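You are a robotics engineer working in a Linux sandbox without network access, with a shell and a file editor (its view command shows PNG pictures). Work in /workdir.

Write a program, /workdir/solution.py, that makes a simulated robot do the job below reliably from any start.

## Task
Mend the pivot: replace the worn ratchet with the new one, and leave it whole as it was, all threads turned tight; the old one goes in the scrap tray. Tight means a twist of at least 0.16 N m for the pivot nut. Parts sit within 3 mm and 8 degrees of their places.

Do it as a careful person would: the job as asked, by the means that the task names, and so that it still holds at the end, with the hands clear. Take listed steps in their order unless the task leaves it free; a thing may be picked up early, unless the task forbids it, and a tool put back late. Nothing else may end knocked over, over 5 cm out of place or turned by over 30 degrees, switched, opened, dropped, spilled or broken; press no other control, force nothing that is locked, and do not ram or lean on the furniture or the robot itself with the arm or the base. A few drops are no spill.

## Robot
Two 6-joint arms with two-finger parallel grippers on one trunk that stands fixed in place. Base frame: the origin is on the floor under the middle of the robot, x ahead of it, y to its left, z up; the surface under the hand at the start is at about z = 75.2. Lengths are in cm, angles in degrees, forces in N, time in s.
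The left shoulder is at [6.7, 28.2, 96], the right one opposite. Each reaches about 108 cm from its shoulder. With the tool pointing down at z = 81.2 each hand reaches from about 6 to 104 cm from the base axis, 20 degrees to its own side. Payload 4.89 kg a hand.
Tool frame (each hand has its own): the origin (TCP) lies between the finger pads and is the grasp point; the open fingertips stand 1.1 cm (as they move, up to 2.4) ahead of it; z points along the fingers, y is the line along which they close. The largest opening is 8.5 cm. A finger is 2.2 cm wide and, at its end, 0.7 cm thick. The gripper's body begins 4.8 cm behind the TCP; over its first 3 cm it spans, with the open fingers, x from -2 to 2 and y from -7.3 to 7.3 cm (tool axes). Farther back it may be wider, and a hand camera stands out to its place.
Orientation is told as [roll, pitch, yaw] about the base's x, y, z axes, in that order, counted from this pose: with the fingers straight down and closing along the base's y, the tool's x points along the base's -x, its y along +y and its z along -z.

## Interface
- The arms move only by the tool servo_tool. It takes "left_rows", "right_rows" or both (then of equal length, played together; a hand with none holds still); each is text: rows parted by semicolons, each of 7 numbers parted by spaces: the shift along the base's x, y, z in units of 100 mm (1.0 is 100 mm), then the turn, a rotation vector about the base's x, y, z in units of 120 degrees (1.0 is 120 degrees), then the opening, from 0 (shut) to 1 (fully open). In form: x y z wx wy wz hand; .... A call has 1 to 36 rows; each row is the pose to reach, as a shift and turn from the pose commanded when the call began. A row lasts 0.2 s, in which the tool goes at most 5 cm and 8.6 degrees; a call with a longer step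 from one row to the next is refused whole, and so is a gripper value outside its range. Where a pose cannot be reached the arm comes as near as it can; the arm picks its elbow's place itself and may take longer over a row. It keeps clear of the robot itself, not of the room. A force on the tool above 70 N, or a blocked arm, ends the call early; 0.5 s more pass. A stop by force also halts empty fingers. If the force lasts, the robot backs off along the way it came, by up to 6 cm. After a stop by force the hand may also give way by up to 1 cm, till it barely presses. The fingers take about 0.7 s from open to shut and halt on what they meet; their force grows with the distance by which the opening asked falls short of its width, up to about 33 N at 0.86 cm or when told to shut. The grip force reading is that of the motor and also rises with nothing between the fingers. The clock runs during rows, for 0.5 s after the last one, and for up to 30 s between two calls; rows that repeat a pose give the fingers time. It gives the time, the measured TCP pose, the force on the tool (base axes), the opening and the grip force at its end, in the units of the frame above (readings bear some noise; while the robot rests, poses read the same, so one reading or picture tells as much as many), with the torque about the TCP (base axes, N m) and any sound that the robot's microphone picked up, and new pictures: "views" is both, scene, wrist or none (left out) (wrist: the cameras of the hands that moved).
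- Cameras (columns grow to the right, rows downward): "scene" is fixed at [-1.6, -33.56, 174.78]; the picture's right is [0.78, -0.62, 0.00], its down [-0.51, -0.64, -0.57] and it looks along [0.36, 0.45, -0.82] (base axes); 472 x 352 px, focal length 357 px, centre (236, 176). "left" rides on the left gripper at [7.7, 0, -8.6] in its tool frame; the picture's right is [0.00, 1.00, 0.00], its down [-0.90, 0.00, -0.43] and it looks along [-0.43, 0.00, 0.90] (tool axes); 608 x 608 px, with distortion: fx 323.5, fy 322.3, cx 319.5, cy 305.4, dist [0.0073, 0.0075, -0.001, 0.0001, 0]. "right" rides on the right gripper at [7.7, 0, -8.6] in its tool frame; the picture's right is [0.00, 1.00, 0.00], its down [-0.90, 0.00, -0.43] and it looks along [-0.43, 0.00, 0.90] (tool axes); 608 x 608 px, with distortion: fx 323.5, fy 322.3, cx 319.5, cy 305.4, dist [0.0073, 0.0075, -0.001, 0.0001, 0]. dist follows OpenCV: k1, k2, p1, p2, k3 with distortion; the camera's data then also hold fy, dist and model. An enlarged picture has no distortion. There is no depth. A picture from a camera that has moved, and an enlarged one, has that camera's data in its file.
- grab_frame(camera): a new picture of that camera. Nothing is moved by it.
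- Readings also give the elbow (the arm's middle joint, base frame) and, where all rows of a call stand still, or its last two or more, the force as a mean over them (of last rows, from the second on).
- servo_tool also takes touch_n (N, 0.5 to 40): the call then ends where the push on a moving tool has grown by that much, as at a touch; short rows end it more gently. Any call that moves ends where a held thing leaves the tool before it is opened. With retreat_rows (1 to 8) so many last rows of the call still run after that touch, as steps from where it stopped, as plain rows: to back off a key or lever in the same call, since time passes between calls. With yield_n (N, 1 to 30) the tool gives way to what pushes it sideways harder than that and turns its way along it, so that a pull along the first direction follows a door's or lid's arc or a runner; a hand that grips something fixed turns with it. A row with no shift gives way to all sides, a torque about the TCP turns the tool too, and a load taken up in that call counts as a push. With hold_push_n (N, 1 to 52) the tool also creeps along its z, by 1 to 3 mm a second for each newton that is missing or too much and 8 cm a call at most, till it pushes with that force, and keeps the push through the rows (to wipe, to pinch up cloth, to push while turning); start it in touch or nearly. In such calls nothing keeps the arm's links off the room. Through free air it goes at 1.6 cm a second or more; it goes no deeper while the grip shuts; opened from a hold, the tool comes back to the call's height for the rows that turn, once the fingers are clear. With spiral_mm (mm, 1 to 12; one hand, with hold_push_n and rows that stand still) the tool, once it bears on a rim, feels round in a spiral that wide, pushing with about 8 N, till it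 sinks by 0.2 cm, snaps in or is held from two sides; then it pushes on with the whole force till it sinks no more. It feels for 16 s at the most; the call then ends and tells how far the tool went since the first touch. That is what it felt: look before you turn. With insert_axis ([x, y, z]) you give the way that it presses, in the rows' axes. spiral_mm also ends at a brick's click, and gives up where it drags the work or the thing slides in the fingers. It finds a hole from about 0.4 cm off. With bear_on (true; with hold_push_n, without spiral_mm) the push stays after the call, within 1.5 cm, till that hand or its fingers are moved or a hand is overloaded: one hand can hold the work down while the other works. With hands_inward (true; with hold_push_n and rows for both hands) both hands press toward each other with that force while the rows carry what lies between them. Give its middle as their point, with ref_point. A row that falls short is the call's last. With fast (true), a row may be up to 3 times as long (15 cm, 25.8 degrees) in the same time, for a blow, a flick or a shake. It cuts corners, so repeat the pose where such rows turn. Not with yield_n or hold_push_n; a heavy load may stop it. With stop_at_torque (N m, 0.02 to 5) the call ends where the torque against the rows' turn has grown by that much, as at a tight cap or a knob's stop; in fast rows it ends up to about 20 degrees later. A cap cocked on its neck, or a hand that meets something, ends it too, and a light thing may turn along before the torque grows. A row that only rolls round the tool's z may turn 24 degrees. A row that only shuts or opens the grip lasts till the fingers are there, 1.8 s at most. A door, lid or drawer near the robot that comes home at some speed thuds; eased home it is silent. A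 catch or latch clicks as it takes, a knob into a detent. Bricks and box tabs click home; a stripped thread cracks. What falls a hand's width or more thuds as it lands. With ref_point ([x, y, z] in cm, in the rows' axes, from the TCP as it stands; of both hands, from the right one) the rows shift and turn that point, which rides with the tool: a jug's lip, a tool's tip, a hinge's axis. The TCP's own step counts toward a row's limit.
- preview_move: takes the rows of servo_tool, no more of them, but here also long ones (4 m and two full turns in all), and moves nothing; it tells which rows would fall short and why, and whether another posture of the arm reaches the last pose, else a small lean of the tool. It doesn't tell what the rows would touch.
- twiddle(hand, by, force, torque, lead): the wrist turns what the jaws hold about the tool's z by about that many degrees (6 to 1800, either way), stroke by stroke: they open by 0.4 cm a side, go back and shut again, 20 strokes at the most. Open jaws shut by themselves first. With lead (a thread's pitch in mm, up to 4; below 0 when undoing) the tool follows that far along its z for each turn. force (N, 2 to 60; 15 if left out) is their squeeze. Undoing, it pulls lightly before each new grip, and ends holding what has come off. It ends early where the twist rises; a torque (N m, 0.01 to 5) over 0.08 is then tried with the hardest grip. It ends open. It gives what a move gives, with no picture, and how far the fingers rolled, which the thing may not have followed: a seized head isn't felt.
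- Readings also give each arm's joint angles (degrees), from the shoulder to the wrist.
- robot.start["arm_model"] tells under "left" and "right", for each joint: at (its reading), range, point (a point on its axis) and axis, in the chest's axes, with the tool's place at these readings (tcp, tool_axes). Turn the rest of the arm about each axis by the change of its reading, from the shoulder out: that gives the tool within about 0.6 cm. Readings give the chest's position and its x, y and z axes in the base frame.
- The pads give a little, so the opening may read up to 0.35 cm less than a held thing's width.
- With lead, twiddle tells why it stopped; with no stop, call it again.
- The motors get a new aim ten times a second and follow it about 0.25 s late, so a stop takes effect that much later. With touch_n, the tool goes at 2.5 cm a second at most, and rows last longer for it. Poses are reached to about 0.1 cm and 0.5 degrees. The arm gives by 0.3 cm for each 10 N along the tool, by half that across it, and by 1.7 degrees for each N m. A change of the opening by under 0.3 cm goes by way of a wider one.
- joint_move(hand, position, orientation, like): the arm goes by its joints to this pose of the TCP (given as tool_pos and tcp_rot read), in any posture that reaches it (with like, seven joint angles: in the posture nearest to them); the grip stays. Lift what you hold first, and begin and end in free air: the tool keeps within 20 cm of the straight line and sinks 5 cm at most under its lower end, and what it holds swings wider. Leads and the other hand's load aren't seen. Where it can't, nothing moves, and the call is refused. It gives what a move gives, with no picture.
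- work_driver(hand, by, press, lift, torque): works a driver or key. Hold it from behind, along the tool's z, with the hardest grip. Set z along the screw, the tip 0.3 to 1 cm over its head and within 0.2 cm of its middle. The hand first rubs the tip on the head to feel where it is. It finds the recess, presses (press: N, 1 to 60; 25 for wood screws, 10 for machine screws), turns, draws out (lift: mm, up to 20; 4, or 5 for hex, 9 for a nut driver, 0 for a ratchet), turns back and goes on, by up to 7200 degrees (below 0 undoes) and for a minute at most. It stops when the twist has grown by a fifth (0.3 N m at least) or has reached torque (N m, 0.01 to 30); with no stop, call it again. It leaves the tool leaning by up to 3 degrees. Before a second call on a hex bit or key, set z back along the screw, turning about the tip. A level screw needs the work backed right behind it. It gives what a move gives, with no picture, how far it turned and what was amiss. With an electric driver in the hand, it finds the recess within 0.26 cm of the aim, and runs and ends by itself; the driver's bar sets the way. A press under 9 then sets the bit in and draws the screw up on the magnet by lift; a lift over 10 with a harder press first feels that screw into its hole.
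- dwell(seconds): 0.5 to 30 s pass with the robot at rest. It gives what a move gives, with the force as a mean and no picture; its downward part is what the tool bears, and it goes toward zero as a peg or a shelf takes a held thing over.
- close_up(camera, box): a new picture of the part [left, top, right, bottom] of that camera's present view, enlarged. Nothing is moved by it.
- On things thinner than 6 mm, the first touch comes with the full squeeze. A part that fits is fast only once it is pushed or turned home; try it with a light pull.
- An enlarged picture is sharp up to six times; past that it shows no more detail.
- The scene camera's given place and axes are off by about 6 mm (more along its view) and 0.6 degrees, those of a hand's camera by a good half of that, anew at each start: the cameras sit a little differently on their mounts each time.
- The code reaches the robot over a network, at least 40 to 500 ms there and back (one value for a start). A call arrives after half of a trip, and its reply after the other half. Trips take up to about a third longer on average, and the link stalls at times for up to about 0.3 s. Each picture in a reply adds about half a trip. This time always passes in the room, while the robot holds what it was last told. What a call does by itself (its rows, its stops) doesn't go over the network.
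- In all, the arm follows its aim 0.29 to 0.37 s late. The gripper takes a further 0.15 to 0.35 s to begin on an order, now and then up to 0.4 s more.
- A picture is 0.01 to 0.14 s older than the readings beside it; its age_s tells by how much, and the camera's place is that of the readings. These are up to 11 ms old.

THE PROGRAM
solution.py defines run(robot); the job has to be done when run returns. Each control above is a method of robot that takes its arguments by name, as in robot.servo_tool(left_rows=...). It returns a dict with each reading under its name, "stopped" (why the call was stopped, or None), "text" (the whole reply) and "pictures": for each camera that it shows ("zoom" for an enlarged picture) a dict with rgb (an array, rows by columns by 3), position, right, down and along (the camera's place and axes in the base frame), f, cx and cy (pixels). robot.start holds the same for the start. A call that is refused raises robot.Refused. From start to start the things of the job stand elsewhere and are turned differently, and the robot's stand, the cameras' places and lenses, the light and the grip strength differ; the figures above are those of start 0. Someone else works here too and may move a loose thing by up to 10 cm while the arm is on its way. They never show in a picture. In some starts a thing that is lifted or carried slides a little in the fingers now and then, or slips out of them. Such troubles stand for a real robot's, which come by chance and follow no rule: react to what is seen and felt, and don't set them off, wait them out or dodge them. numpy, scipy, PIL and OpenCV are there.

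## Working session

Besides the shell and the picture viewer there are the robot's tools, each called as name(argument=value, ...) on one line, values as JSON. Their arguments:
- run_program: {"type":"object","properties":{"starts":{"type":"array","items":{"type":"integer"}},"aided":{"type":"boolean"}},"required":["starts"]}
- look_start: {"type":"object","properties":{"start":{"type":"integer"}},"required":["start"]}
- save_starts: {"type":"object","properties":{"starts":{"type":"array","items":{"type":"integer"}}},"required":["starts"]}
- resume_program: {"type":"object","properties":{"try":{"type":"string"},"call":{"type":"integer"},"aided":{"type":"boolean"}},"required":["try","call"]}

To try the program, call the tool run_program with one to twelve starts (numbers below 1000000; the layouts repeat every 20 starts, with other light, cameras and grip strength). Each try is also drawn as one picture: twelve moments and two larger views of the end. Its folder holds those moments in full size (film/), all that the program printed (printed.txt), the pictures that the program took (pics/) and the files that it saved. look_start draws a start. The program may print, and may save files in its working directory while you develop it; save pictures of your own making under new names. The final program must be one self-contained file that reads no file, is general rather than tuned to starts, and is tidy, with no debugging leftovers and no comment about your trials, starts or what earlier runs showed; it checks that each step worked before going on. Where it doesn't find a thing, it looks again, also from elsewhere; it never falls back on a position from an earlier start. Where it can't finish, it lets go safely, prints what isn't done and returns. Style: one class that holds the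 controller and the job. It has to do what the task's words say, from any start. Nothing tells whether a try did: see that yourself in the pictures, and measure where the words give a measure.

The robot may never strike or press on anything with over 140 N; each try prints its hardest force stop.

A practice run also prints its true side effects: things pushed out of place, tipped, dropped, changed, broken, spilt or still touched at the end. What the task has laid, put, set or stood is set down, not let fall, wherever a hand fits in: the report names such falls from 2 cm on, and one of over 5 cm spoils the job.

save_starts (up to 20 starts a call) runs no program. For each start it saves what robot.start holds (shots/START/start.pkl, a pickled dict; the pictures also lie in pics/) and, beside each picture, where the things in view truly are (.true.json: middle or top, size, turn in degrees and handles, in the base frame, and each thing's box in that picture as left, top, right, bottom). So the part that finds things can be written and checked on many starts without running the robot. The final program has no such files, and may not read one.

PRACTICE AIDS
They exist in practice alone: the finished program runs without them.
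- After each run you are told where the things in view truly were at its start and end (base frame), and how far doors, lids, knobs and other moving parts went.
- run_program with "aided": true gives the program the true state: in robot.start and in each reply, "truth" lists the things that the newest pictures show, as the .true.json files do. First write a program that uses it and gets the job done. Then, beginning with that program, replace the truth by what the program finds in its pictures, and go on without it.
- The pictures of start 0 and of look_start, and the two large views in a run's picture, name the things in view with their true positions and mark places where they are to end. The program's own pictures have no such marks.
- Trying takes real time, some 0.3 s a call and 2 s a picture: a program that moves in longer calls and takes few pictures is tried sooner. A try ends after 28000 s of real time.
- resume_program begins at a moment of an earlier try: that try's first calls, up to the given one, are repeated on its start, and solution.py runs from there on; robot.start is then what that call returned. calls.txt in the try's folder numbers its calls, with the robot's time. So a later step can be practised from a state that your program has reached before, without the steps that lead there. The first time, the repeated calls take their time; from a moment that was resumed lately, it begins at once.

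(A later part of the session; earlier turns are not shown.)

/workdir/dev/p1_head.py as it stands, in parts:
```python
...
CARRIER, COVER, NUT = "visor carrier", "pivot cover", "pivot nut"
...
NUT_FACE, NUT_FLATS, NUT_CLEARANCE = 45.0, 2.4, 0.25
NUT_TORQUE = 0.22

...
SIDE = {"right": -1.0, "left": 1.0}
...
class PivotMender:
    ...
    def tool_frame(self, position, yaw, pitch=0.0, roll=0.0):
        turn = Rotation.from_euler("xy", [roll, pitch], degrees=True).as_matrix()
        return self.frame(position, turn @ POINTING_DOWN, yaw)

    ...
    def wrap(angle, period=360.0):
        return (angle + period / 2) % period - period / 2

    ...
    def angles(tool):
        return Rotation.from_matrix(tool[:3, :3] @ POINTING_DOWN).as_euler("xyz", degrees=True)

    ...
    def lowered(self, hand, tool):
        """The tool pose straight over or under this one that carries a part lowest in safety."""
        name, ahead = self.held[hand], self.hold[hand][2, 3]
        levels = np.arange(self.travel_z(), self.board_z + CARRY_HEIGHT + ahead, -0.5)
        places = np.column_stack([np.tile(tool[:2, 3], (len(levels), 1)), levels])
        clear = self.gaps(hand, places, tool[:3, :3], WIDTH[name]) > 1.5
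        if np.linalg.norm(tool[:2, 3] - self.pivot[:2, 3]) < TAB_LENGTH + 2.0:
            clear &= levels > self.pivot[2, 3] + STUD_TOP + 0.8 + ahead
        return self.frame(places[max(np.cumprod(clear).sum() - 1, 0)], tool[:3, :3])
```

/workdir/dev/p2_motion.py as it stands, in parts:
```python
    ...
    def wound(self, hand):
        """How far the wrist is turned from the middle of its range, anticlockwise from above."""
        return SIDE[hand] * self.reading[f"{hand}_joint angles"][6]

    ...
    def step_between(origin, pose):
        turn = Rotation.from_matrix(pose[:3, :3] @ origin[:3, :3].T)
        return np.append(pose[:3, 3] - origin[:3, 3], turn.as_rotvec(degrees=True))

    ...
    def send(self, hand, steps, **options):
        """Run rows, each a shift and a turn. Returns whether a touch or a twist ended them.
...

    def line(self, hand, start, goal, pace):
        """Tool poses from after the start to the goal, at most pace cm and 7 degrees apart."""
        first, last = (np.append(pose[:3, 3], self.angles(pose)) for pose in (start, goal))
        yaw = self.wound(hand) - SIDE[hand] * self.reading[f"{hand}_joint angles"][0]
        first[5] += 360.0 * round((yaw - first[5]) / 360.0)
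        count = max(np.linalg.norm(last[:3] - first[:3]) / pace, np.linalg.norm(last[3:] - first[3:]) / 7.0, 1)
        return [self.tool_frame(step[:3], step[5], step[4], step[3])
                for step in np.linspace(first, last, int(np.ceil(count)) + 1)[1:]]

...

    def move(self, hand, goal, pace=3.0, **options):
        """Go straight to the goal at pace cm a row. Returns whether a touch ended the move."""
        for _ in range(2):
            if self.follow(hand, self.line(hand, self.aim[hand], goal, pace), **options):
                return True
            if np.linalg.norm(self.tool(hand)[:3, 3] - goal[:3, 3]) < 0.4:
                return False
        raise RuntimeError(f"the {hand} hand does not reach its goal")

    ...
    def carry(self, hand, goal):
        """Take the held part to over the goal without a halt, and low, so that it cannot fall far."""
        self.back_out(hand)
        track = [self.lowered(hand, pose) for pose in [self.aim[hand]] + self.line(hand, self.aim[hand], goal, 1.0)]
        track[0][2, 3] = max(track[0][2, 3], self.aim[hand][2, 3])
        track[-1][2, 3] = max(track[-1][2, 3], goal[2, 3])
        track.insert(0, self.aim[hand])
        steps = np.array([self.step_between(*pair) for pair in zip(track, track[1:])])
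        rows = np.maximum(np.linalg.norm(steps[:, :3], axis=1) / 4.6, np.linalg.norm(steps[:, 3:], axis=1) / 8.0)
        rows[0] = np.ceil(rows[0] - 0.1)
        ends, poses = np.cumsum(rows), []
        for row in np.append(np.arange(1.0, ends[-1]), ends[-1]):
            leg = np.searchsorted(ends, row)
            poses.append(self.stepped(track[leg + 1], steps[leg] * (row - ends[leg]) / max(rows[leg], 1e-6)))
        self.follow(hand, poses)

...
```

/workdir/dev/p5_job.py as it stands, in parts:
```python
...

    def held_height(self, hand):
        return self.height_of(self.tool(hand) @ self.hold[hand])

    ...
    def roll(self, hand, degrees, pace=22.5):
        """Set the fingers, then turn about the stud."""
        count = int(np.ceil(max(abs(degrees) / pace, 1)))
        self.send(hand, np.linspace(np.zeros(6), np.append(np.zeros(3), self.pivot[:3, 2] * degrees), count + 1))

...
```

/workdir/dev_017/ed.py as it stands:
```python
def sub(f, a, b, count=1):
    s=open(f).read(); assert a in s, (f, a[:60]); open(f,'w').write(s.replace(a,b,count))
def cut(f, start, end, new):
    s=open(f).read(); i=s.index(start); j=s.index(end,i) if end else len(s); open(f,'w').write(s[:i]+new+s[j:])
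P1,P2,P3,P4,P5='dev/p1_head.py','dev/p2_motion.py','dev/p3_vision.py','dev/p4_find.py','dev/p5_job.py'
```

```bash
cd /workdir; cat dev/p3_vision.py
```

```text
    # ------------------------------------------------------------------ pictures

    @staticmethod
    def white_of(rgb):
        """The colour that bright grey things have in this camera."""
        pixels = rgb.reshape(-1, 3).astype(float)
        most, least = pixels.max(axis=1), pixels.min(axis=1)
        grey = (most - least < 0.3 * most) & (most > np.median(most)) & (most < 250)
        return np.median(pixels[grey], axis=0) if grey.sum() > 100 else np.full(3, 170.0)

    def view_of(self, hand, picture):
        """A picture with the pose of the tool and of the calibrated camera."""
        turn = np.column_stack([picture[key] for key in ("right", "down", "along")]) @ CAMERA_AXES.T
        tool = self.frame(np.asarray(picture["position"]) - turn @ CAMERA_PLACE, turn)
        return SimpleNamespace(
            hand=hand, tool=tool, camera=tool @ self.mount[hand],
            image=(picture["rgb"] * (170.0 / self.white[hand])).astype(np.float32),
            focal=np.array([picture["f"], picture.get("fy", picture["f"])]),
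            centre=np.array([picture["cx"], picture["cy"]]) - 0.5,
            dist=np.asarray(picture.get("dist", np.zeros(5)), float))

    def look(self, hand, point=None, span=None):
        """A new picture; with a point, enlarged to show about span cm around it."""
        if point is None:
            picture = self.robot.grab_frame(camera=hand)["pictures"][hand]
        else:
            lens = self.lens[hand]
            seen = self.apply(np.linalg.inv(self.tool(hand) @ self.mount[hand]), point)
            middle = lens["f"] * seen[:2] / seen[2] + [lens["cx"], lens["cy"]]
            size = np.array(lens["rgb"].shape[1::-1])
            width = int(np.clip(lens["f"] * span / seen[2], 100, size.min()))
            left, top = (int(v) for v in np.clip(middle - width / 2, 0, size - width))
            picture = self.robot.close_up(
                camera=hand, box=[left, top, left + width, top + width])["pictures"]["zoom"]
        view = self.view_of(hand, picture)
        self.offset[hand] += 0.3 * (view.tool[:3, 3] - self.tool(hand)[:3, 3])
        return view

    @staticmethod
    def project(view, points):
        seen = (np.asarray(points) - view.camera[:3, 3]) @ view.camera[:3, :3]
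        depth = np.maximum(seen[..., 2], 0.1)
        x, y = np.clip(seen[..., 0] / depth, -3, 3), np.clip(seen[..., 1] / depth, -3, 3)
        k1, k2, p1, p2, k3 = view.dist
        r2 = x * x + y * y
        gain = 1 + r2 * (k1 + r2 * (k2 + r2 * k3))
        bent = np.stack([x * gain + 2 * p1 * x * y + p2 * (r2 + 2 * x * x),
                         y * gain + 2 * p2 * x * y + p1 * (r2 + 2 * y * y)], axis=-1)
        return bent * view.focal + view.centre

    @staticmethod
    def on_level(view, pixel, z):
        """Where the ray through a pixel meets the level z."""
        flat = cv2.undistortPoints(
            ((np.reshape(pixel, (-1, 1, 2)) - view.centre) / view.focal), np.eye(3), view.dist)[:, 0]
        rays = np.column_stack([flat, np.ones(len(flat))]) @ view.camera[:3, :3].T
        points = view.camera[:3, 3] + rays * (z - view.camera[2, 3]) / np.minimum(rays[:, 2:], -0.05)
        return points.reshape(np.shape(pixel)[:-1] + (3,))

    def grain(self, view, point):
        """The size of a pixel at the point."""
        return float(max(1.0, (point - view.camera[:3, 3]) @ view.camera[:3, 2]) / view.focal[0])

    def flatten(self, view, plane, half, cell):
        """The picture as it lies on the plane's x (columns) and y (rows); black where unseen."""
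        ticks = np.arange(-round(half / cell), round(half / cell) + 1) * cell
        x, y = np.meshgrid(ticks, ticks)
        pixels = self.project(view, self.apply(plane, np.stack([x, y, 0 * x], axis=-1)))
        blur = 0.4 * cell / self.grain(view, plane[:3, 3])
        image = cv2.GaussianBlur(view.image, (0, 0), min(blur, 6.0)) if blur > 0.5 else view.image
        return cv2.remap(image, pixels.astype(np.float32), None, cv2.INTER_LINEAR)

    @staticmethod
    def coloured(image, colour):
        """Mask of the pixels of a named colour."""
        r, g, b = (image[..., i] + 4.0 for i in range(3))
        if colour == "red":
            return (r > 2.0 * g) & (r > 1.9 * b) & (g < 1.35 * b) & (r > 45)
        if colour == "green":
            return (g > 1.35 * r) & (g > 1.25 * b) & (g > 28)
        if colour == "yellow":
            return (r > 2.2 * b) & (g > 1.9 * b) & (g > 0.7 * r)
        if colour == "brown":
            return (r > 1.2 * g) & (r < 1.9 * g) & (g > 1.15 * b)
        return np.maximum(np.maximum(r, g), b) < 1.25 * np.minimum(np.minimum(r, g), b)

    @staticmethod
    def blobs(mask, least):
        """The connected patches of a mask as arrays of pixels, largest first."""
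        count, labels, stats, _ = cv2.connectedComponentsWithStats(mask.astype(np.uint8))
        order = sorted(range(1, count), key=lambda i: -stats[i, cv2.CC_STAT_AREA])
        return [np.argwhere(labels == i)[:, ::-1].astype(float)
                for i in order[:30] if stats[i, cv2.CC_STAT_AREA] >= least]

    # ------------------------------------------------------------------ outlines

    @staticmethod
    def arc(radius, height, count, x=0.0):
        turn = np.linspace(0, 2 * np.pi, count + 1)
        return np.column_stack([x + radius * np.cos(turn), radius * np.sin(turn), 0 * turn + height])

    def rim(self, name):
        """The top outline of a part, counter-clockwise."""
        radius, top = WIDTH[name] / 2, THICK[name]
        if name == NUT:
            return self.arc(radius - 0.025, top, 72)
        if name == WORN:
            return self.arc(radius - 0.1, top, 72)
        if name == NEW:
            depth = TOOTH_DEPTH * np.resize([0, 0, 0.45, 0.97, 1, 0.97, 0.45, 0], 8 * TEETH + 1)
            return self.arc(radius - depth, top, 8 * TEETH)
        rim = self.arc(radius, top, 72)
        if name == CARRIER:
            half = TAB_WIDTH / 2
            root = np.sqrt(radius ** 2 - half ** 2)
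            corners = [(root, -half, top), (TAB_LENGTH, -half, top), (TAB_LENGTH, half, top), (root, half, top)]
            tab = [np.linspace(a, b, 12, endpoint=False) for a, b in zip(corners, corners[1:])]
            rim = np.vstack([corners[3:], rim[rim[:, 0] < root - 0.03], *tab, corners[3:]])
        return rim

    def edges(self, name, eye):
        """Points, tangents and weights of the edges that show from the eye (part frame)."""
        groups = []

        def add(line, share, facing=0):
            points, tangents = (line[1:] + line[:-1]) / 2, line[1:] - line[:-1]
            tangents = tangents / np.linalg.norm(tangents, axis=1, keepdims=True)
            sight = (eye - points) / np.linalg.norm(eye - points, axis=1, keepdims=True)
            keep = facing * (np.cross(tangents, [0, 0, 1]) * sight).sum(axis=1) >= 0.1 * facing
            groups.append((points[keep], tangents[keep], np.full(keep.sum(), share / len(points))))

        if name == POSTS:
            stack_top = SEAT[self.stack[-1]] + THICK[self.stack[-1]] if self.stack else 0.0
            posts = [(0.0, STUD_RADIUS, stack_top + 0.1, STUD_SHOULDER)]
            add(self.arc(STUD_TIP_RADIUS, STUD_TOP, 32), 0.4)
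            add(self.arc(STUD_TIP_RADIUS, STUD_TOP, 32), 0.8, facing=-1)
            if CARRIER not in self.stack:
                posts.append((PIN_OFFSET, PIN_RADIUS, 0.1, PIN_TOP))
                add(self.arc(PIN_RADIUS, PIN_TOP, 32, PIN_OFFSET), 0.7)
            for x, radius, foot, top in posts:
                across = np.cross([0, 0, 1], eye - [x, 0, 0])
                for side in (-radius, radius):
                    edge = [x, 0, 0] + side * across / np.linalg.norm(across)
                    add(np.linspace(edge + [0, 0, max(foot, top - 1.5)], edge + [0, 0, top], 13), 0.4)
        else:
            add(self.rim(name), 1.0)
            add(self.rim(name) - [0, 0, THICK[name]], 0.6, facing=1)
            for x in (0.0, PIN_OFFSET) if name == CARRIER else (0.0,):
                add(self.arc(BORE[name], THICK[name], 28, x), 0.5 if name == COVER or x else 0.8)
        points, tangents, weights = (np.concatenate(column) for column in zip(*groups))
        return points, tangents, weights / weights.sum()

    def match(self, view, name, pose, reach, spins=(0.0,), cell=0.04):
        """Best likeness and pose of a part slid within reach and spun in its own plane."""
        top = STUD_TOP if name == POSTS else THICK[name]
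        extent = 6.0 if name == POSTS else TAB_LENGTH + 1.2 if name == CARRIER else WIDTH[name] / 2 + 1.2
        flat = self.flatten(view, pose @ self.frame((0, 0, top)), reach + extent, cell)
        flat = cv2.GaussianBlur(flat, (0, 0), 0.7)
        slope = cv2.Sobel(flat, cv2.CV_32F, 1, 0) + 1j * cv2.Sobel(flat, cv2.CV_32F, 0, 1)
        energy = (np.abs(slope) ** 2).sum(axis=2).astype(np.float32)
        field = (slope ** 2).sum(axis=2) / (0.5 * energy + 0.7 * cv2.GaussianBlur(energy, (0, 0), 3.0) + 250.0)
        field = cv2.GaussianBlur(np.dstack([field.real, field.imag]).astype(np.float32), (0, 0), 0.7)
        middle, steps = len(field) // 2, int(reach / cell)
        window = 2 * steps + 1
        eye = self.apply(np.linalg.inv(pose), view.camera[:3, 3])

        def shadow(points):
            return (eye + (points - eye) * (top - eye[2]) / (points[:, 2:] - eye[2]))[:, :2]

        best = (-1.0, pose)
        for spin in spins:
            turn = self.frame(yaw=spin)
            points, tangents, weights = self.edges(name, self.apply(turn.T, eye))
            places = shadow(self.apply(turn, points))
            run = (shadow(self.apply(turn, points + 0.01 * tangents)) - places) @ [1, 1j]
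            wanted = -(run / np.abs(run)) ** 2 * weights
            corners = np.clip(np.round(places / cell).astype(int) + middle - steps, 0, len(field) - window)
            score = np.zeros((window, window), np.float32)
            for (x, y), w in zip(corners, wanted):
                patch = field[y:y + window, x:x + window]
                score += np.float32(w.real) * patch[..., 0] + np.float32(w.imag) * patch[..., 1]
            row, column = np.unravel_index(score.argmax(), score.shape)
            if score[row, column] > best[0]:
                shift = np.array([column - steps, row - steps, 0]) * cell
                best = (float(score[row, column]), pose @ self.frame(shift, yaw=spin))
        return best

    def snap(self, view, name, pose, reach):
        """For each edge point of the part, the picture's edge within reach of it."""
        points, tangents, weights = self.edges(name, self.apply(np.linalg.inv(pose), view.camera[:3, 3]))
        grain = self.grain(view, pose[:3, 3])
        pixels = self.project(view, self.apply(pose, points))
        along = self.project(view, self.apply(pose, points + 0.01 * tangents)) - pixels
        along /= np.linalg.norm(along, axis=1, keepdims=True)
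        across = along[:, ::-1] * [1, -1]
        width = max(reach / grain, 2.0)
        offsets = np.arange(-np.ceil(2 * width) - 2, np.ceil(2 * width) + 3) / 2
        line = pixels[:, None] + offsets[:, None] * across[:, None]
        image = cv2.GaussianBlur(view.image, (0, 0), 1.0)
        profile = sum(cv2.remap(image, (line + k * along[:, None]).astype(np.float32), None,
                                cv2.INTER_LINEAR, borderMode=cv2.BORDER_REPLICATE) for k in (-2, 0, 2)) / 3
        strength = np.linalg.norm(profile[:, 2:] - profile[:, :-2], axis=2)
        before, peak, after = strength[:, :-2], strength[:, 1:-1], strength[:, 2:]
        offsets = offsets[2:-2]
        merit = peak * (peak >= before) * (peak > after) * np.exp(-(offsets / width) ** 2)
        pick = np.arange(len(points)), merit.argmax(axis=1)
        fine = (after - before)[pick] / (4 * (2 * peak - before - after)[pick].clip(1e-3))
        found = pixels + (offsets[pick[1]] + fine.clip(-0.25, 0.25))[:, None] * across
        clear = (merit[pick] > 0) * peak[pick] ** 2 / (peak[pick] ** 2 + 4.0)
        return SimpleNamespace(view=view, points=points, found=found, across=across * grain,
                               weights=weights * clear, tolerance=max(0.025, 0.8 * grain))

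    def refine(self, views, name, pose, spread, reach=0.12):
        """Fit the pose to the edges in the views; spread is how far each of its six
        numbers may stray. Returns the share of the edges that were found, and the pose."""
        spread, step = np.asarray(spread, float), np.zeros(6)

        def misses(sight, step):
            pixels = self.project(sight.view, self.apply(self.nudged(pose, step), sight.points))
            return ((pixels - sight.found) * sight.across).sum(axis=1) / sight.tolerance

        for band in np.geomspace(reach, 0.05, 4):
            sights = [self.snap(view, name, self.nudged(pose, step), band) for view in views]
            weights = np.concatenate([sight.weights for sight in sights])
            for _ in range(3):
                errors = np.array([np.concatenate([misses(sight, step + probe) for sight in sights])
                                   for probe in np.vstack([np.zeros(6), 1e-3 * np.eye(6)])])
                slopes = (errors[1:] - errors[0]) / 1e-3
                trust = 100 * weights / (1 + (errors[0] * 0.04 / band) ** 2) ** 2
                step = step - np.linalg.solve((slopes * trust) @ slopes.T + np.diag(spread ** -2),
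                                              (slopes * trust) @ errors[0] + step / spread ** 2)
        support = np.mean([sight.weights @ np.exp(-0.5 * misses(sight, step) ** 2) for sight in sights])
        return float(support), self.nudged(pose, step)

    def has_colour(self, view, name, pose):
        """Whether the top face has the part's colour; bare metal and gloss take on any."""
        ring = np.vstack([self.arc(share * WIDTH[name] / 2, THICK[name], 24) for share in (0.5, 0.75)])
        pixels = self.project(view, self.apply(pose, ring)).astype(np.float32)
        face = cv2.remap(view.image, pixels[None], None, cv2.INTER_LINEAR)
        share = {colour: self.coloured(face, colour).mean() for colour in ("yellow", "brown", "grey")}
        if name in (NUT, COVER):
            return share["yellow"] < 0.5
        return share[{RING: "yellow", WORN: "brown"}.get(name, "grey")] > 0.5

    @staticmethod
    def spins(name, known):
        """The turns about its axis that a part has to be tried at."""
        if name == NEW:
            return np.linspace(-180 / TEETH, 180 / TEETH, 8, endpoint=False)
        if name == CARRIER:
            return np.arange(-20.0, 20.1, 2.0) if known else np.arange(0.0, 360.0, 4.0)
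        return (0.0,)
```

```bash
cd /workdir; cat dev/p4_find.py
```

```text
    # ------------------------------------------------------------------ the pivot

    def helmet_in(self, view):
        """Area and middle of the largest green thing in a view."""
        level = self.board_z + 0.6 * PLATE_ABOVE_BOARD
        for patch in self.blobs(self.coloured(view.image, "green"), 400)[:1]:
            middle = self.on_level(view, patch.mean(axis=0), level)
            return len(patch) * self.grain(view, middle) ** 2, middle
        return 0.0, None

    def pivot_in(self, view):
        """The pivot as seen from above: the nut on its cover, beside the red pawl."""
        plate_z = self.board_z + PLATE_ABOVE_BOARD
        green = cv2.dilate(self.coloured(view.image, "green").astype(np.uint8), np.ones((25, 25)))
        for patch in self.blobs(self.coloured(view.image, "red"), 30)[:8]:
            pawl = self.on_level(view, patch.mean(axis=0), plate_z + PAWL_TOP)
            area = len(patch) * self.grain(view, pawl) ** 2
            if not 0.6 < area < 9.0 or not green[patch[:, 1].astype(int), patch[:, 0].astype(int)].any():
                continue
            close = self.look(view.hand, pawl, 16.0)
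            guess = self.frame((*pawl[:2], plate_z + SEAT[NUT]))
            likeness, nut = self.match(close, NUT, guess, PAWL_OFFSET + 1.5, cell=0.07)
            away = nut[:2, 3] - pawl[:2]
            if likeness > 0.2 and abs(np.linalg.norm(away) - PAWL_OFFSET) < 1.2:
                return self.frame((*nut[:2, 3], plate_z), yaw=np.degrees(np.arctan2(away[1], away[0])))
        return None

    def find_pivot(self, hand):
        """Look for the pivot from over the helmet, then from all along the bench."""
        views = [self.view_of(side, self.lens[side]) for side in SIDE]
        middle = max((self.helmet_in(view) for view in views), key=lambda seen: seen[0])[1]
        stations = [(45.0, y) for y in (0.0, -20.0, 20.0)] + [(60.0, 0.0)]
        for attempt in range(2 * len(stations) + 2):
            if attempt >= 2 and attempt % 2 == 0 or middle is None:
                middle = stations[(attempt // 2 - 1) % len(stations)]
            place = (np.clip(middle[0], 30.0, 65.0), np.clip(middle[1], -30.0, 30.0), self.travel_z())
            self.travel(hand, self.tool_frame(place, 0.0))
            view = self.look(hand)
            self.pivot = self.pivot_in(view)
            if self.pivot is not None:
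                return
            middle = self.helmet_in(view)[1]
        raise RuntimeError("the pivot is nowhere to be seen")

    def feel(self, hand, point, yaw, doubt):
        """The height at which the shut fingertips touch, within doubt of a point's."""
        self.opening[hand] = 0.0
        self.move(hand, self.aimed(point, (0, 0, self.tip(0) + doubt), yaw), pace=0.8)
        if not self.rise(hand, -1.8 * doubt, pace=0.12, touch_n=2.0):
            raise RuntimeError("the fingers feel nothing")
        height = self.tool(hand)[2, 3] - self.tip(0)
        self.rise(hand, 3.0)
        self.opening[hand] = FULL_OPENING
        return height

    def calibrate(self, hand):
        """Find how the camera sits on the hand, and the exact place of the pivot, by
        feeling the top of the nut and looking at it from several sides."""
        top = self.apply(self.on_stud(SEAT[NUT]), (0, 0, THICK[NUT]))
        nominal, views, marks, felt = self.mount[hand], [], [], None

        def mark(view, reach, depth):
            guess = self.frame(top - [0, 0, THICK[NUT]])
            likeness, pose = self.match(view, NUT, guess, reach)
            support, pose = self.refine([view], NUT, pose, (1, 1, depth, 1.5, 1.5, 0.01))
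            if likeness < 0.2 or support < 0.3:
                return None
            return self.project(view, self.apply(pose, (0, 0, THICK[NUT])))

        def misses(numbers):
            errors = [numbers[3:] / (0.4, 0.4, 0.8, 0.5, 0.5, 0.5)]
            errors.append([(numbers[2] - top[2]) / 2.0 if felt is None else (numbers[2] - felt) / 0.01])
            self.mount[hand] = self.nudged(nominal, numbers[3:])
            for view, pixel in zip(views, marks):
                view.camera = view.tool @ self.mount[hand]
                if pixel is not None:
                    errors.append((self.project(view, numbers[:3]) - pixel) * self.grain(view, top) / 0.015)
            return np.concatenate(errors)

        def solve():
            fit = least_squares(misses, np.append(top, np.zeros(6)), loss="soft_l1", f_scale=3.0)
            misses(fit.x)
            return fit.x[:3]

        self.opening[hand] = FULL_OPENING
        for yaw, spot in CALIBRATION_VIEWS:
            self.travel(hand, self.aimed(top, spot, yaw))
            views.append(self.look(hand, top, 9.0))
            marks.append(mark(views[-1], 1.5, 0.5))
            top = solve()
        if sum(pixel is not None for pixel in marks) < len(marks) - 2:
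            raise RuntimeError("the nut does not show clearly")

        felt = self.feel(hand, top, CALIBRATION_VIEWS[-1][0], 2.5)
        top = solve()
        marks[:] = [mark(view, 0.3, 0.05) for view in views]
        top = solve()

        cover = self.frame(top - [0, 0, THICK[NUT] + THICK[COVER]], yaw=self.heading(self.pivot))
        cover = self.refine(views, COVER, cover, (0.1, 0.1, 0.1, 2, 2, 0.01), reach=0.2)[1]
        self.pivot = self.frame(top, cover[:3, :3]) @ self.frame((0, 0, -SEAT[NUT] - THICK[NUT]))
        tabs = [self.match(view, CARRIER, self.on_stud(SEAT[CARRIER]), 0.05, np.arange(-24, 25, 2.0))
                for view in views]
        tab = max(tabs, key=lambda found: found[0])[1]
        self.pivot = tab @ self.frame((0, 0, -SEAT[CARRIER]))
        self.pivot[:3, 3] += top - self.apply(self.pivot, (0, 0, SEAT[NUT] + THICK[NUT]))
        self.board_z = self.pivot[2, 3] - PLATE_ABOVE_BOARD

    def stud_yaw(self):
        """The yaw at which the fingers close across the line from the pawl to the guide pin."""
        heading = self.heading(self.pivot)
        return heading if abs(heading) < YAW_LIMIT else self.wrap(heading, 180.0)

    def sight_posts(self, hand):
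        """Bring the pivot's place up to date from a look at the stud and the guide pin."""
        for spot in ((4.5, 0, 5.5), (5.5, 2.5, 7.0), (5.5, -2.5, 7.0)):
            tip = self.apply(self.pivot, (0, 0, STUD_TOP))
            self.travel(hand, self.aimed(tip, spot, self.stud_yaw()))
            view = self.look(hand, self.apply(self.pivot, (1.0, 0, 2.0)), 9.0)
            pin_shows = CARRIER not in self.stack
            spins = np.arange(-16, 17, 2.0) if pin_shows else (0.0,)
            likeness, pose = self.match(view, POSTS, self.pivot, 1.5, spins, 0.03)
            support, pose = self.refine([view], POSTS, pose, (1, 1, 0.001, 0.01, 0.01, 3 if pin_shows else 0.01))
            if likeness > 0.3 and support > 0.4:
                self.pivot, self.sighted_by = pose, hand
                return
        raise RuntimeError("the stud does not show")

    # ------------------------------------------------------------------ the parts

    def sight(self, hand, name, guess, reach, depth, tilt, known=True, earlier=(), least=0.3):
        """Look for a part within reach of the guess; its height and tilt may be off by about
        depth and tilt. Returns its pose, or None, and the view."""
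        size = 2 * TAB_LENGTH if name == CARRIER else WIDTH[name]
        view = self.look(hand, self.apply(guess, (0, 0, THICK[name])), size + 2 * reach + 2.0)
        likeness, pose = self.match(view, name, guess, reach, self.spins(name, known), 0.04 + 0.01 * reach)
        spread = (1, 1, depth, tilt, tilt, 5 if name in (CARRIER, NEW) else 0.01)
        support, pose = self.refine([*earlier, view], name, pose, spread, 0.12 + 0.1 * depth)
        found = likeness > least and support > 0.42 and self.has_colour(view, name, pose)
        return pose if found else None, view

    def on_top(self, hand, name, height, reach=1.2):
        """The pose of a part that sits on the stud at about that height, or None."""
        self.opening[hand] = min(FULL_OPENING, WIDTH[name] + 3.0)
        guess = self.on_stud(height)
        top = self.apply(guess, (0, 0, THICK[name]))
        self.travel(hand, self.aimed(top, (1.5, 0, 5.0 + STUD_TOP - SEAT[name] - THICK[name]), self.stud_yaw()))
        return self.sight(hand, name, guess, reach, 0.25, 0.5 if name == NUT else 2.0,
                          least=0.52 if name in (NUT, COVER) else 0.3)[0]

    def find_on_stud(self, hand, name, height):
        """The pose of the top part of the stack. If it is missing, its place counts as unknown."""
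        pose = self.on_top(hand, name, height)
        if pose is None:
            self.stack.remove(name)
            self.last_seen[name] = self.pivot[:3, 3]
            raise RuntimeError(f"the {name} does not show on the stud")
        self.centre_pivot(pose)
        return pose

    def centre_pivot(self, pose):
        """Bring the pivot's place up to date from a part that sits on the stud."""
        aside = self.apply(np.linalg.inv(self.pivot), pose[:3, 3]) * [1, 1, 0]
        self.pivot = self.pivot @ self.frame(aside)

    def height_of(self, pose):
        return float(self.apply(np.linalg.inv(self.pivot), pose[:3, 3])[2])

    def in_hand(self, hand, name):
        """The pose of the held part in the tool frame."""
        for reach in (0.8, 2.0):
            guess = self.tool(hand) @ self.hold[hand]
            pose, view = self.sight(hand, name, guess, reach, 0.5, 1.5 if name == NUT else 4.0)
            if pose is not None:
                self.hold[hand] = np.linalg.inv(view.tool) @ pose
                return self.hold[hand]
        raise RuntimeError(f"the {name} does not show between the fingers")

    def survey(self, hand, ahead, aside, yaw):
        """A picture of the bench from high up on the hand's own side of the helmet."""
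        place = (self.pivot[0, 3] + ahead, self.pivot[1, 3] + SIDE[hand] * aside, self.travel_z())
        self.travel(hand, self.tool_frame(place, yaw))
        return self.look(hand)

    def candidates(self, view, name):
        """Poses on the bench at which the view looks most like the part, best first."""
        spins = np.arange(0.0, 360.0, 15.0) if name == CARRIER else self.spins(name, False)[::2]
        found = []
        for shift in np.mgrid[-24:25:8, -24:25:8, 0:1].reshape(3, -1).T:
            guess = self.frame(np.append(view.tool[:2, 3], self.board_z) + shift)
            pixel = self.project(view, guess[:3, 3])
            if (pixel > 0).all() and (pixel < view.image.shape[1::-1]).all():
                found.append(self.match(view, name, guess, 4.2, spins, 0.12))
        found = [entry for entry in found if entry[0] > 0.15 and self.has_colour(view, name, entry[1])]
        return [pose for likeness, pose in sorted(found, key=lambda entry: -entry[0])]

    def search(self, name):
        """Look all over the bench for a part, first where it was last."""
        last = self.last_seen.get(name, self.pivot[:3, 3] + (-15, -19, 0))[:2] - self.pivot[:2, 3]
        stations = [(hand, *place) for hand in SIDE for place in SEARCH_VIEWS[hand]]
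        stations.sort(key=lambda at: np.linalg.norm(last - (at[1], SIDE[at[0]] * at[2])))
        for hand, ahead, aside in stations:
            self.opening[hand] = FULL_OPENING
            overview = self.survey(hand, ahead, aside, -SIDE[hand] * 90.0)
            for guess in self.candidates(overview, name)[:4]:
                pose = self.sight(hand, name, guess, 4.0, 0.6, 3.0, known=False, least=0.6)[0]
                if pose is not None and all(np.linalg.norm(pose[:2, 3] - other.pose[:2, 3]) > 1.5
                                            for other in self.lying.values()):
                    self.last_seen[name] = pose[:3, 3]
                    self.lying[name] = self.plan_grip(overview, name, pose)
                    return
        raise RuntimeError(f"the {name} is nowhere to be seen")

    def find_tray(self, hand):
        """The frame of the scrap tray's floor, x along its longer side."""
        rim_z = self.board_z + TRAY_RIM
        for ahead, aside in ((-14, 17), (0, 22), (-18, 0), (-14, 28)):
            view = self.survey(hand, ahead, aside, 0.0)
            for patch in self.blobs(self.coloured(view.image, "red"), 800):
                flat = self.on_level(view, patch, rim_z)[:, :2].astype(np.float32)
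                middle, sides, turn = cv2.minAreaRect(flat)
                if np.abs(np.sort(sides)[::-1] - TRAY_SIZE).max() < 1.5:
                    yaw = self.wrap(turn + (0.0 if sides[0] > sides[1] else 90.0), 180.0)
                    return self.frame((*middle, self.board_z + TRAY_FLOOR), yaw=yaw)
        raise RuntimeError("the scrap tray is nowhere to be seen")

    # ------------------------------------------------------------------ room on the bench

    def free_space(self, view, level, bare=False):
        """A function that tells how far points on a level are from anything that shows there.
        With bare, only the light grey of the bench counts as free."""
        half, cell = 40.0, 0.2
        middle = np.append(view.tool[:2, 3], level)
        flat = self.flatten(view, self.frame(middle), half, cell)
        shade = np.log(flat.mean(axis=2) + 10.0)
        slope = np.hypot(cv2.Sobel(shade, cv2.CV_32F, 1, 0), cv2.Sobel(shade, cv2.CV_32F, 0, 1)) / 8
        free = (slope < 0.1) & (flat.max(axis=2) > 20)
        if bare:
            free &= self.coloured(flat, "grey") & (shade > np.log(75))
        gaps = cv2.distanceTransform(free.astype(np.uint8), cv2.DIST_L2, 5) * cell

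        def gap(points):
            index = np.clip(np.round((points[..., :2] - middle[:2] + half) / cell).astype(int), 0, len(gaps) - 1)
            return gaps[index[..., 1], index[..., 0]]
        return gap

    def finger_marks(self, name, yaw):
        """Where the open fingers come down beside a part, from its middle."""
        marks = [(x, side * (WIDTH[name] / 2 + 0.9), 0) for x in (-0.9, 0, 0.9) for side in (-1, 1)]
        return self.apply(self.frame(yaw=yaw), marks)

    def grip_pose(self, name, place, yaw, slant):
        """The tool pose that takes a part from the bench, leaning by slant toward its camera."""
        inward = FINGER_WIDTH / 2 - slant / SLANTS[-1]
        corner = self.apply(self.frame(place, yaw=yaw), (-inward, 0, TIP_CLEARANCE))
        return self.aimed(corner, (FINGER_WIDTH / 2, 0, self.tip(WIDTH[name])), yaw, -slant)

    def plan_grip(self, view, name, pose):
        """Choose the hand, yaw and slant with most room to take a part where it lies."""
        place, options = pose[:3, 3], []
        gap = self.free_space(view, place[2] + THICK[name])
        first = self.heading(pose) if name == CARRIER else self.stud_yaw()
        turns = (0, 180, -22, 22, 158, 202) if name == CARRIER else range(-180, 180, 15)
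        tried = [grip for grip in self.grips_tried if np.linalg.norm(grip.pose[:2, 3] - place[:2]) < 1.5]
        for hand, turn, slant in product(SIDE, turns, SLANTS):
            yaw = self.wrap(first + turn)
            if abs(yaw) > YAW_LIMIT or SIDE[hand] * (place[1] - self.pivot[1, 3]) < -22.0:
                continue
            room = self.room(hand, self.grip_pose(name, place, yaw, slant), WIDTH[name] + 1.2)
            crowded = (gap(place + self.finger_marks(name, yaw)) < 0.1).mean()
            again = sum(grip.hand == hand and abs(grip.yaw - yaw) < 25 and abs(grip.slant - slant) < 9
                        for grip in tried)
            merit = (min(room, 1.5) - 3 * crowded - 0.03 * slant - 1.5 * again - 0.6 * (turn % 90 != 0)
                     - 0.002 * abs(turn) - 0.1 * (hand != self.worker))
            if room > -0.5:
                options.append((merit, SimpleNamespace(pose=pose, hand=hand, yaw=yaw, slant=slant)))
        if not options:
            raise RuntimeError(f"no hand has room to take the {name}")
        return max(options, key=lambda option: option[0])[1]

    def survey_bench(self, hand):
        """Note where the bench is free on the hand's side."""
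        if not self.held[hand]:
            self.opening[hand] = FULL_OPENING
        ahead, aside = PARKING_VIEW[hand]
        view = self.survey(hand, ahead, aside, 0.0)
        places = np.mgrid[-20:9:0.5, -8:8.1:0.5, 0:1].reshape(3, -1).T + np.append(view.tool[:2, 3], self.board_z)
        self.bench[hand] = places, self.free_space(view, self.board_z, bare=True)

    def plan_parking(self, hand, name):
        """The roomiest free place on the bench for the held part, and the yaw to lay it at."""
        if hand not in self.bench:
            self.survey_bench(hand)
        places, gap = self.bench[hand]
        yaw = -SIDE[hand] * 90.0
        marks = places[:, None] + self.footprint(hand, name, yaw)
        margins = gap(marks).min(axis=1)
        for other, plan in self.lying.items():
            extent = TAB_LENGTH if other == CARRIER else WIDTH[other] / 2
            margins = np.minimum(margins, np.linalg.norm(marks - plan.pose[:3, 3], axis=2).min(axis=1) - extent)
        merits = np.minimum(margins, 3.5) - 0.02 * np.linalg.norm(places - self.pivot[:3, 3], axis=1)
        for index in np.argsort(-merits):
            if margins[index] > 0.5 and all(
                    self.room(hand, self.grip_pose(name, places[index], yaw, slant), WIDTH[name] + 1.2) > 0.7
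                    for slant in {0.0, self.slant(hand)}):
                return places[index], yaw
        raise RuntimeError(f"there is no free place for the {name}")

    def footprint(self, hand, name, yaw):
        """Points that the held part and the fingers cover when it is laid down at that yaw."""
        marks = [self.finger_marks(name, yaw), self.arc(WIDTH[name] / 2 - 0.4, 0, 12), np.zeros((1, 3))]
        if name == CARRIER:
            heading = self.heading(self.tool_frame((0, 0, 0), yaw) @ self.hold[hand])
            marks.append(self.apply(self.frame(yaw=heading), [(x, y, 0) for x in (2.5, 3.7) for y in (-0.4, 0.4)]))
        return np.vstack(marks)
```

```bash
cd /workdir; cat dev/hooks.py dev/s2.py dev/build.sh dev/ed.py dev/lg.sh dev/off.py dev/t16.py; ls runs
```

```text
# ======================= development hooks (not part of the final program) =======================
import pickle, time, traceback
np.set_printoptions(precision=3, suppress=True, linewidth=200)
WATCH = False
class Budget(BaseException): pass
say = print
LOG = open('log.txt', 'w', buffering=1)
def print(*a, **k):
    say(*a, file=LOG)
    if a and isinstance(a[0], str) and a[0].startswith(('Trying again', 'Not done', 'Done')): say(*[str(x)[:110] for x in a])
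class Spy:
    def __init__(s, robot, budget):
        s.r = robot; s.start = dict(robot.start); s.Refused = robot.Refused; s.n = 0; s.budget = budget; s.truth = {}; s.clock = 0; s.m = None; s.t0 = time.time()
        if 'left' not in s.start.get('pictures', {}) or 'scene' not in s.start['pictures']:
            s0 = pickle.load(open('/workdir/shots/0/start.pkl', 'rb')); s.start['pictures'] = s0['pictures']; s.start.setdefault('arm_model', s0['arm_model'])
            if 'left_tool_pos' not in s.start: s.start.update({k: v for k, v in robot.dwell(seconds=0.5).items() if k != 'pictures'})
    def __getattr__(s, name):
        def f(**k):
            s.n += 1
            if s.n > s.budget: raise Budget()
            o = getattr(s.r, name)(**k)
            s.clock = o.get('clock', s.clock)
            t = o.get('truth')
            if t:
                if isinstance(t, dict): t = t.get('things', t)
                s.truth = {x['name']: x for x in t}
            if name not in ('grab_frame', 'close_up'):
                h = k.get('hand') or ('left' if 'left_rows' in k else 'right')
                extra = {a: b for a, b in k.items() if not a.endswith('_rows') and a != 'hand'}
                print(f"#{s.n} t={s.clock:.0f} {name[:5]} {h[0]}", o[h+'_tool_pos'], o[h+'_tcp_rot'], 'F', o[h+'_ft_force'], 'T', o[h+'_wrist_torque'], 'o', o[h+'_opening'], 'g', o[h+'_grip_force'], extra or '', ('STOP ' + (o['stopped'][:30] + ' touch' if ASKED_STOPS[0] in o['stopped'] else o['stopped'])) if o['stopped'] else '',
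                      {a: b for a, b in o.items() if not a.startswith(('left', 'right', 'chest', 'stop')) and a not in ('clock', 'text', 'pictures', 'truth')} or '')
            else: s.last_picture = list(o['pictures'].values())[0]
            return o
        return f
def fmt(p): return f"{p[:3,3]} hd {PivotMender.heading(p):.1f} tilt {np.degrees(p[:2,2]).round(1)}"
class Dev(PivotMender):
    def look(s, hand, point=None, span=None):
        v = super().look(hand, point, span); v.n = s.robot.n
        pic = dict(s.robot.last_picture); ok, jpg = cv2.imencode('.png', pic.pop('rgb'))
        pickle.dump(dict(pic=pic, png=jpg, hand=hand, mount=s.mount[hand], pivot=s.pivot, stack=list(s.stack), white=s.white[hand], truth=s.robot.truth), open(f'v{v.n:03d}.pkl', 'wb'))
        return v
    def match(s, view, name, pose, reach, spins=(0.0,), cell=0.04):
        r = super().match(view, name, pose, reach, spins, cell); s.last_match = r[0]
        return r
    def refine(s, views, name, pose, spread, reach=0.12):
        r = super().refine(views, name, pose, spread, reach); v = views[-1]
        t = s.robot.truth.get(name)
        inhand = s.held[v.hand] == name
        print(f"   see v{[w.n for w in views]} {name}: match {getattr(s,'last_match',0):.2f} support {r[0]:.2f}", fmt(r[1]), ('in tool ' + fmt(np.linalg.inv(v.tool @ s.frame((0,0,0), POINTING_DOWN)) @ r[1])) if inhand else '', ('truth', t['centre'], t['yaw'], t['tilt']) if t else '')
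        im = np.clip(v.image[..., ::-1], 0, 255).astype(np.uint8).copy()
        p = s.edges(name, s.apply(np.linalg.inv(r[1]), v.camera[:3, 3]))[0]
        for u in s.project(v, s.apply(r[1], p)): cv2.circle(im, (int(u[0]*8), int(u[1]*8)), 8, (255, 0, 255), -1, cv2.LINE_AA, 3)
        cv2.putText(im, f"{name} {r[0]:.2f}", (5, 55), 0, .8, (0, 255, 255), 2)
        cv2.imwrite(f"o{v.n:03d}.jpg", im)
        return r
    def save(s):
        pickle.dump({k: v for k, v in vars(s).items() if k not in ('robot', 'reading')}, open(f'state{s.robot.n:03d}.pkl', 'wb'))
        print(f'== state{s.robot.n:03d} real {time.time()-s.robot.t0:.0f}s stack', s.stack, 'held', s.held, 'pivot', fmt(s.pivot) if s.pivot is not None else None)
    def calibrate(s, hand):
        super().calibrate(hand)
        d = np.linalg.inv(s.frame(CAMERA_PLACE, CAMERA_AXES)) @ s.mount[hand]
        print('mount', hand, d[:3, 3], Rotation.from_matrix(d[:3, :3]).as_rotvec(degrees=True), 'offset', s.offset[hand], 'top', s.apply(s.pivot, (0, 0, 3.8))); s.save()
    def turn_nut(s, *a, **k):
        r = super().turn_nut(*a, **k)
        if WATCH: tell(s)
        return r
    def twist(s, hand):
        r = super().twist(hand); print('   twist', round(r, 3), 'height', round(s.nut_height, 3)); return r
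    def feel(s, hand, point, yaw, doubt):
        r = super().feel(hand, point, yaw, doubt); print('   felt', round(r - point[2], 3)); return r
    def fit(s, hand, name):
        super().fit(hand, name); print('   fitted', name, 'seat', SEAT[name], s.apply(np.linalg.inv(s.pivot), (s.tool(hand) @ s.hold[hand])[:3, 3]))
    def plan_grip(s, view, name, pose):
        r = super().plan_grip(view, name, pose); print('   plan', name, pose[:3, 3] - s.pivot[:3, 3], r.hand, r.yaw, r.slant); return r
    def plan_parking(s, hand, name):
        r = super().plan_parking(hand, name); print('   parking', name, r[0] - s.pivot[:3, 3], r[1]); return r
    def restore(s, f):
        d = pickle.load(open('/workdir/runs/' + f, 'rb')); d.pop('last_match', None); d.pop('near_stud', None); d.pop('aim', None); vars(s).update(d); s.aim = {h: s.tool(h) for h in SIDE}
def tell(m, hand='right', names=('green helmet', 'pivot nut')):
    m.robot.grab_frame(camera='scene')
    print('   TRUTH', [(n, m.robot.truth[n]['centre'], m.robot.truth[n]['yaw'], m.robot.truth[n]['tilt']) for n in names if n in m.robot.truth])
def whole(m, first=0, last=99):
    for i, (text, step, *args) in enumerate(m.steps()):
        if first <= i <= last:
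            print(f'===== step {i}: {text}')
            m.persist(step, *args); m.save()
    for h in SIDE: m.rest(h)
def run(robot):
    spy = Spy(robot, BUDGET); m = Dev(spy)
    try: script(m)
    except Budget: say('BUDGET EXHAUSTED')
    except Exception as e: traceback.print_exc(file=LOG); say('EXC', repr(e))
    say('real', time.time() - spy.t0, 'clock', spy.clock, 'calls', spy.n)
BUDGET = 900
TRIES = 6
WATCH = False
def script(m):
    whole(m)
    tell(m, names=('green helmet', 'pivot nut', 'pivot cover', 'visor carrier', 'damper ring', 'new ratchet', 'worn ratchet'))
#!/bin/bash
# build.sh SCRIPT  -> development solution.py ; build.sh -> final
cd /workdir
parts="dev/p1_head.py dev/p2_motion.py dev/p3_vision.py dev/p4_find.py"
[ -f dev/p5_job.py ] && parts="$parts dev/p5_job.py"
cat $parts > dev/all.py
if [ -n "$1" ]; then cat dev/all.py dev/hooks.py dev/$1.py > solution.py; else cat dev/all.py dev/p9_run.py > solution.py; fi
python3 -m py_compile solution.py && wc -l solution.py
def sub(f, a, b, count=1):
    s=open(f).read(); assert a in s, (f, a[:60]); open(f,'w').write(s.replace(a,b,count))
def cut(f, start, end, new):
    s=open(f).read(); i=s.index(start); j=s.index(end,i) if end else len(s); open(f,'w').write(s[:i]+new+s[j:])
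P1,P2,P3,P4,P5='dev/p1_head.py','dev/p2_motion.py','dev/p3_vision.py','dev/p4_find.py','dev/p5_job.py'
#!/bin/bash
# lg.sh RUN  -> compact log
sed -E -e "s/T \[[^,]*, [^,]*, ([^]]*)\]/Tz \1/" -e "s/servo //" -e "s/stopped in row ([0-9]+) \((right|left) hand\):? ?/r\1 /" -e "s/; the commanded pose is now the measured one//" -e "s/[{}',]//g" -e "s/ +/ /g" /workdir/runs/$1/log.txt | cut -c1-${2:-190}
import sys, pickle, time, glob, os
exec(open('/workdir/dev/all.py').read())
np.set_printoptions(precision=3,suppress=True,linewidth=170)
def mender(start=0):
    return PivotMender(SimpleNamespace(start=pickle.load(open(f'/workdir/shots/{start%20}/start.pkl','rb'))))
def load(m,f):
    d=pickle.load(open(f,'rb')); pic=dict(d['pic']); pic['rgb']=cv2.imdecode(d['png'],1); h=d['hand']
    m.mount[h]=d['mount']; m.white[h]=d['white']; m.pivot=d['pivot']; m.stack=d['stack']
    if m.pivot is not None: m.board_z=m.pivot[2,3]-PLATE_ABOVE_BOARD
    v=m.view_of(h,pic); v.truth=d['truth']; return v
def u8(im): return np.clip(im[...,::-1],0,255).astype(np.uint8).copy()
def grid(ims,cols,size=None):
    if size: ims=[cv2.resize(i,(size,size),interpolation=cv2.INTER_AREA) for i in ims]
    ims=ims+[np.zeros_like(ims[0])]*(-len(ims)%cols)
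    cv2.imwrite('/workdir/v/a.png',np.vstack([np.hstack(ims[r:r+cols]) for r in range(0,len(ims),cols)]))
def fmt(p): return f"{p[:3,3]} hd {PivotMender.heading(p):.1f} tilt {np.degrees(p[:2,2]).round(1)}"
exec(open('/workdir/dev/off.py').read())
m=mender(0); v=load(m,'/workdir/runs/016_start0/v041.pkl')
for name,rel in ((NUT,(-6,-12.3)),(NUT,(0,-10)),(NUT,(0,-16)),(COVER,(-17.5,-3)),(COVER,(-12,0)),(RING,(-14,-8)),(RING,(0,14)),(RING,(8,-12)),(NEW,(-17,-18.4)),(CARRIER,(-8,-14)),(RING,(-9,0)),(RING,(0,-56))):
    pose=m.frame((m.pivot[0,3]+rel[0],m.pivot[1,3]+rel[1],m.board_z))
    t=time.time()
    try:
        p=m.plan_grip(v,name,pose); print(name,rel,p.hand,round(p.yaw),p.slant,'room',round(m.room(p.hand,m.grip_pose(name,pose[:3,3],p.yaw,p.slant),WIDTH[name]+1.2),2),round(time.time()-t,1))
    except RuntimeError as e: print(name,rel,e)
for x in (-17,-17.5,-17.8,-18.5,-19): print(x, m.room('right',m.grip_pose(COVER,np.array([m.pivot[0,3]+x,m.pivot[1,3]-3,m.board_z]),0,0),5.2))
002_start0
003_start0
004_start0
005_start0
006_start0
007_start0
008_start0
008_start13
008_start2
009_start0
009_start1
009_start2
009_start3
009_start4
009_start5
010_start1
011_start1
012_start1
013_start1
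014_start1
015_start1
015_start3
016_start0
016_start1
016_start2
016_start3
016_start4
016_start5
017_start0
017_start1
017_start10
017_start11
017_start2
017_start3
017_start4
017_start5
017_start6
017_start7
017_start8
017_start9
```

```bash
cd /workdir; cat > /tmp/e.py <<'EOF'
exec(open('dev/ed.py').read())
cut(P2, '    def line(self', '    def move(self', '''    def line(self, hand, goal, pace):
        """Tool poses on the way to the goal, at most pace cm and 7 degrees apart."""
        first, last = (np.append(pose[:3, 3], self.angles(pose)) for pose in (self.aim[hand], goal))
        wound_yaw = self.wound(hand) - SIDE[hand] * self.reading[f"{hand}_joint angles"][0]
        first[5] = wound_yaw + self.wrap(first[5] - wound_yaw)
        count = max(np.linalg.norm(last[:3] - first[:3]) / pace, np.linalg.norm(last[3:] - first[3:]) / 7.0, 1)
        return [self.tool_frame(step[:3], step[5], step[4], step[3])
                for step in np.linspace(first, last, int(np.ceil(count)) + 1)[1:]]

    def follow(self, hand, poses, **options):
        """Pass through the poses, one a row. Returns whether a touch ended the move."""
        while poses:
            steps = np.array([self.step_between(self.aim[hand], pose) for pose in poses[:36]])
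            count = max(1, np.cumprod(np.linalg.norm(steps[:, 3:], axis=1) < 168.0).sum())
            if self.send(hand, steps[:count], **options):
                return True
            poses = poses[count:]
        return False

''')
sub(P2, 'self.line(hand, self.aim[hand], goal, pace)', 'self.line(hand, goal, pace)')
sub(P2, 'self.line(hand, self.aim[hand], goal, 1.0)', 'self.line(hand, goal, 1.0)')
sub(P2, 'axis=1) / 4.6,', 'axis=1) / 4.4,')
cut(P5, '        if name == NUT:\n            self.roll(hand, self.wrap(', '\n    def held_height', '')
sub(P1, 'NUT_TORQUE = 0.22', 'NUT_TORQUE = 0.26')
sub(P1, 'tool[:3, :3])\n\n', 'tool[:3, :3])\n') if open(P1).read().endswith('\n\n') and False else None
EOF
python3 /tmp/e.py; dev/build.sh s2; python3 dev/t16.py; grep -h "== state" runs/017_start0/log.txt | head -3; tail -c 200 dev/p1_head.py | cat -A | tail -4
```

```text
1420 solution.py
pivot nut (-6, -12.3) right 89 36.0 room 0.54 1.4
pivot nut (0, -10) no hand has room to take the pivot nut
pivot nut (0, -16) right 89 22.0 room 1.4 1.4
pivot cover (-17.5, -3) right -1 22.0 room 1.93 1.1
pivot cover (-12, 0) no hand has room to take the pivot cover
damper ring (-14, -8) right 14 36.0 room 0.94 1.2
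damper ring (0, 14) left -91 36.0 room 2.14 1.4
damper ring (8, -12) right 89 36.0 room 1.58 1.4
new ratchet (-17, -18.4) right -1 0.0 room 1.44 1.2
visor carrier (-8, -14) right 22 36.0 room -0.2 0.3
damper ring (-9, 0) no hand has room to take the damper ring
damper ring (0, -56) right 89 0.0 room 31.25 0.9
-17 -1.1329688237821811
-17.5 -0.6330096803880676
-17.8 -0.33302898847582485
-18.5 0.3669360447124781
-19 0.8669171025079443
== state021 real 64s stack ['worn ratchet', 'damper ring', 'visor carrier', 'pivot cover', 'pivot nut'] held {'right': None, 'left': None} pivot [ 42.878   4.344 103.017] hd 89.4 tilt [1.4 1. ]
== state039 real 127s stack ['worn ratchet', 'damper ring', 'visor carrier', 'pivot cover', 'pivot nut'] held {'right': None, 'left': None} pivot [ 42.799   4.335 103.093] hd 89.4 tilt [1.1 0.9]
== state039 real 127s stack ['worn ratchet', 'damper ring', 'visor carrier', 'pivot cover', 'pivot nut'] held {'right': None, 'left': None} pivot [ 42.799   4.335 103.093] hd 89.4 tilt [1.1 0.9]
 - self.pivot[:2, 3]) < TAB_LENGTH + 2.0:$
            clear &= levels > self.pivot[2, 3] + STUD_TOP + 0.8 + ahead$
        return self.frame(places[max(np.cumprod(clear).sum() - 1, 0)], tool[:3, :3])$
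$
```

```bash
cd /workdir; wc -l solution.py; grep -n "def line" -A22 dev/p2_motion.py; grep -n "def take_off" -A16 dev/p5_job.py; grep -n NUT_TORQUE dev/p1_head.py; ls runs | tail -3
```

```text
1420 solution.py
60:    def line(self, hand, goal, pace):
61-        """Tool poses on the way to the goal, at most pace cm and 7 degrees apart."""
62-        first, last = (np.append(pose[:3, 3], self.angles(pose)) for pose in (self.aim[hand], goal))
63-        wound_yaw = self.wound(hand) - SIDE[hand] * self.reading[f"{hand}_joint angles"][0]
64-        first[5] = wound_yaw + self.wrap(first[5] - wound_yaw)
65-        count = max(np.linalg.norm(last[:3] - first[:3]) / pace, np.linalg.norm(last[3:] - first[3:]) / 7.0, 1)
66-        return [self.tool_frame(step[:3], step[5], step[4], step[3])
67-                for step in np.linspace(first, last, int(np.ceil(count)) + 1)[1:]]
68-
69-    def follow(self, hand, poses, **options):
70-        """Pass through the poses, one a row. Returns whether a touch ended the move."""
71-        while poses:
72-            steps = np.array([self.step_between(self.aim[hand], pose) for pose in poses[:36]])
73-            count = max(1, np.cumprod(np.linalg.norm(steps[:, 3:], axis=1) < 168.0).sum())
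74-            if self.send(hand, steps[:count], **options):
75-                return True
76-            poses = poses[count:]
77-        return False
78-
79-    def move(self, hand, goal, pace=3.0, **options):
80-        """Go straight to the goal at pace cm a row. Returns whether a touch ended the move."""
81-        for _ in range(2):
82-            if self.follow(hand, self.line(hand, goal, pace), **options):
25:    def take_off(self, hand, name):
26-        """Lift the top part off the stud."""
27-        if name == NUT:
28-            self.unscrew(hand)
29-        else:
30-            pose = self.find_on_stud(hand, name, SEAT[name])
31-            pose[2, 3] += SEAT[name] - self.height_of(pose)
32-            if not self.come_down(hand, name, self.over_stud(pose[:3, 3], self.tip(WIDTH[name]) + TIP_CLEARANCE)):
33-                raise RuntimeError(f"a finger met something beside the {name}")
34-            self.grip(hand, name, pose)
35-        self.stack.remove(name)
36-        self.draw_off(hand, STUD_TOP + 1.0 - self.held_height(hand))
37-
38-    def held_height(self, hand):
39-        return self.height_of(self.tool(hand) @ self.hold[hand])
40-
41-    def pick_up(self, name):
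35:NUT_TORQUE = 0.26
017_start7
017_start8
017_start9
```

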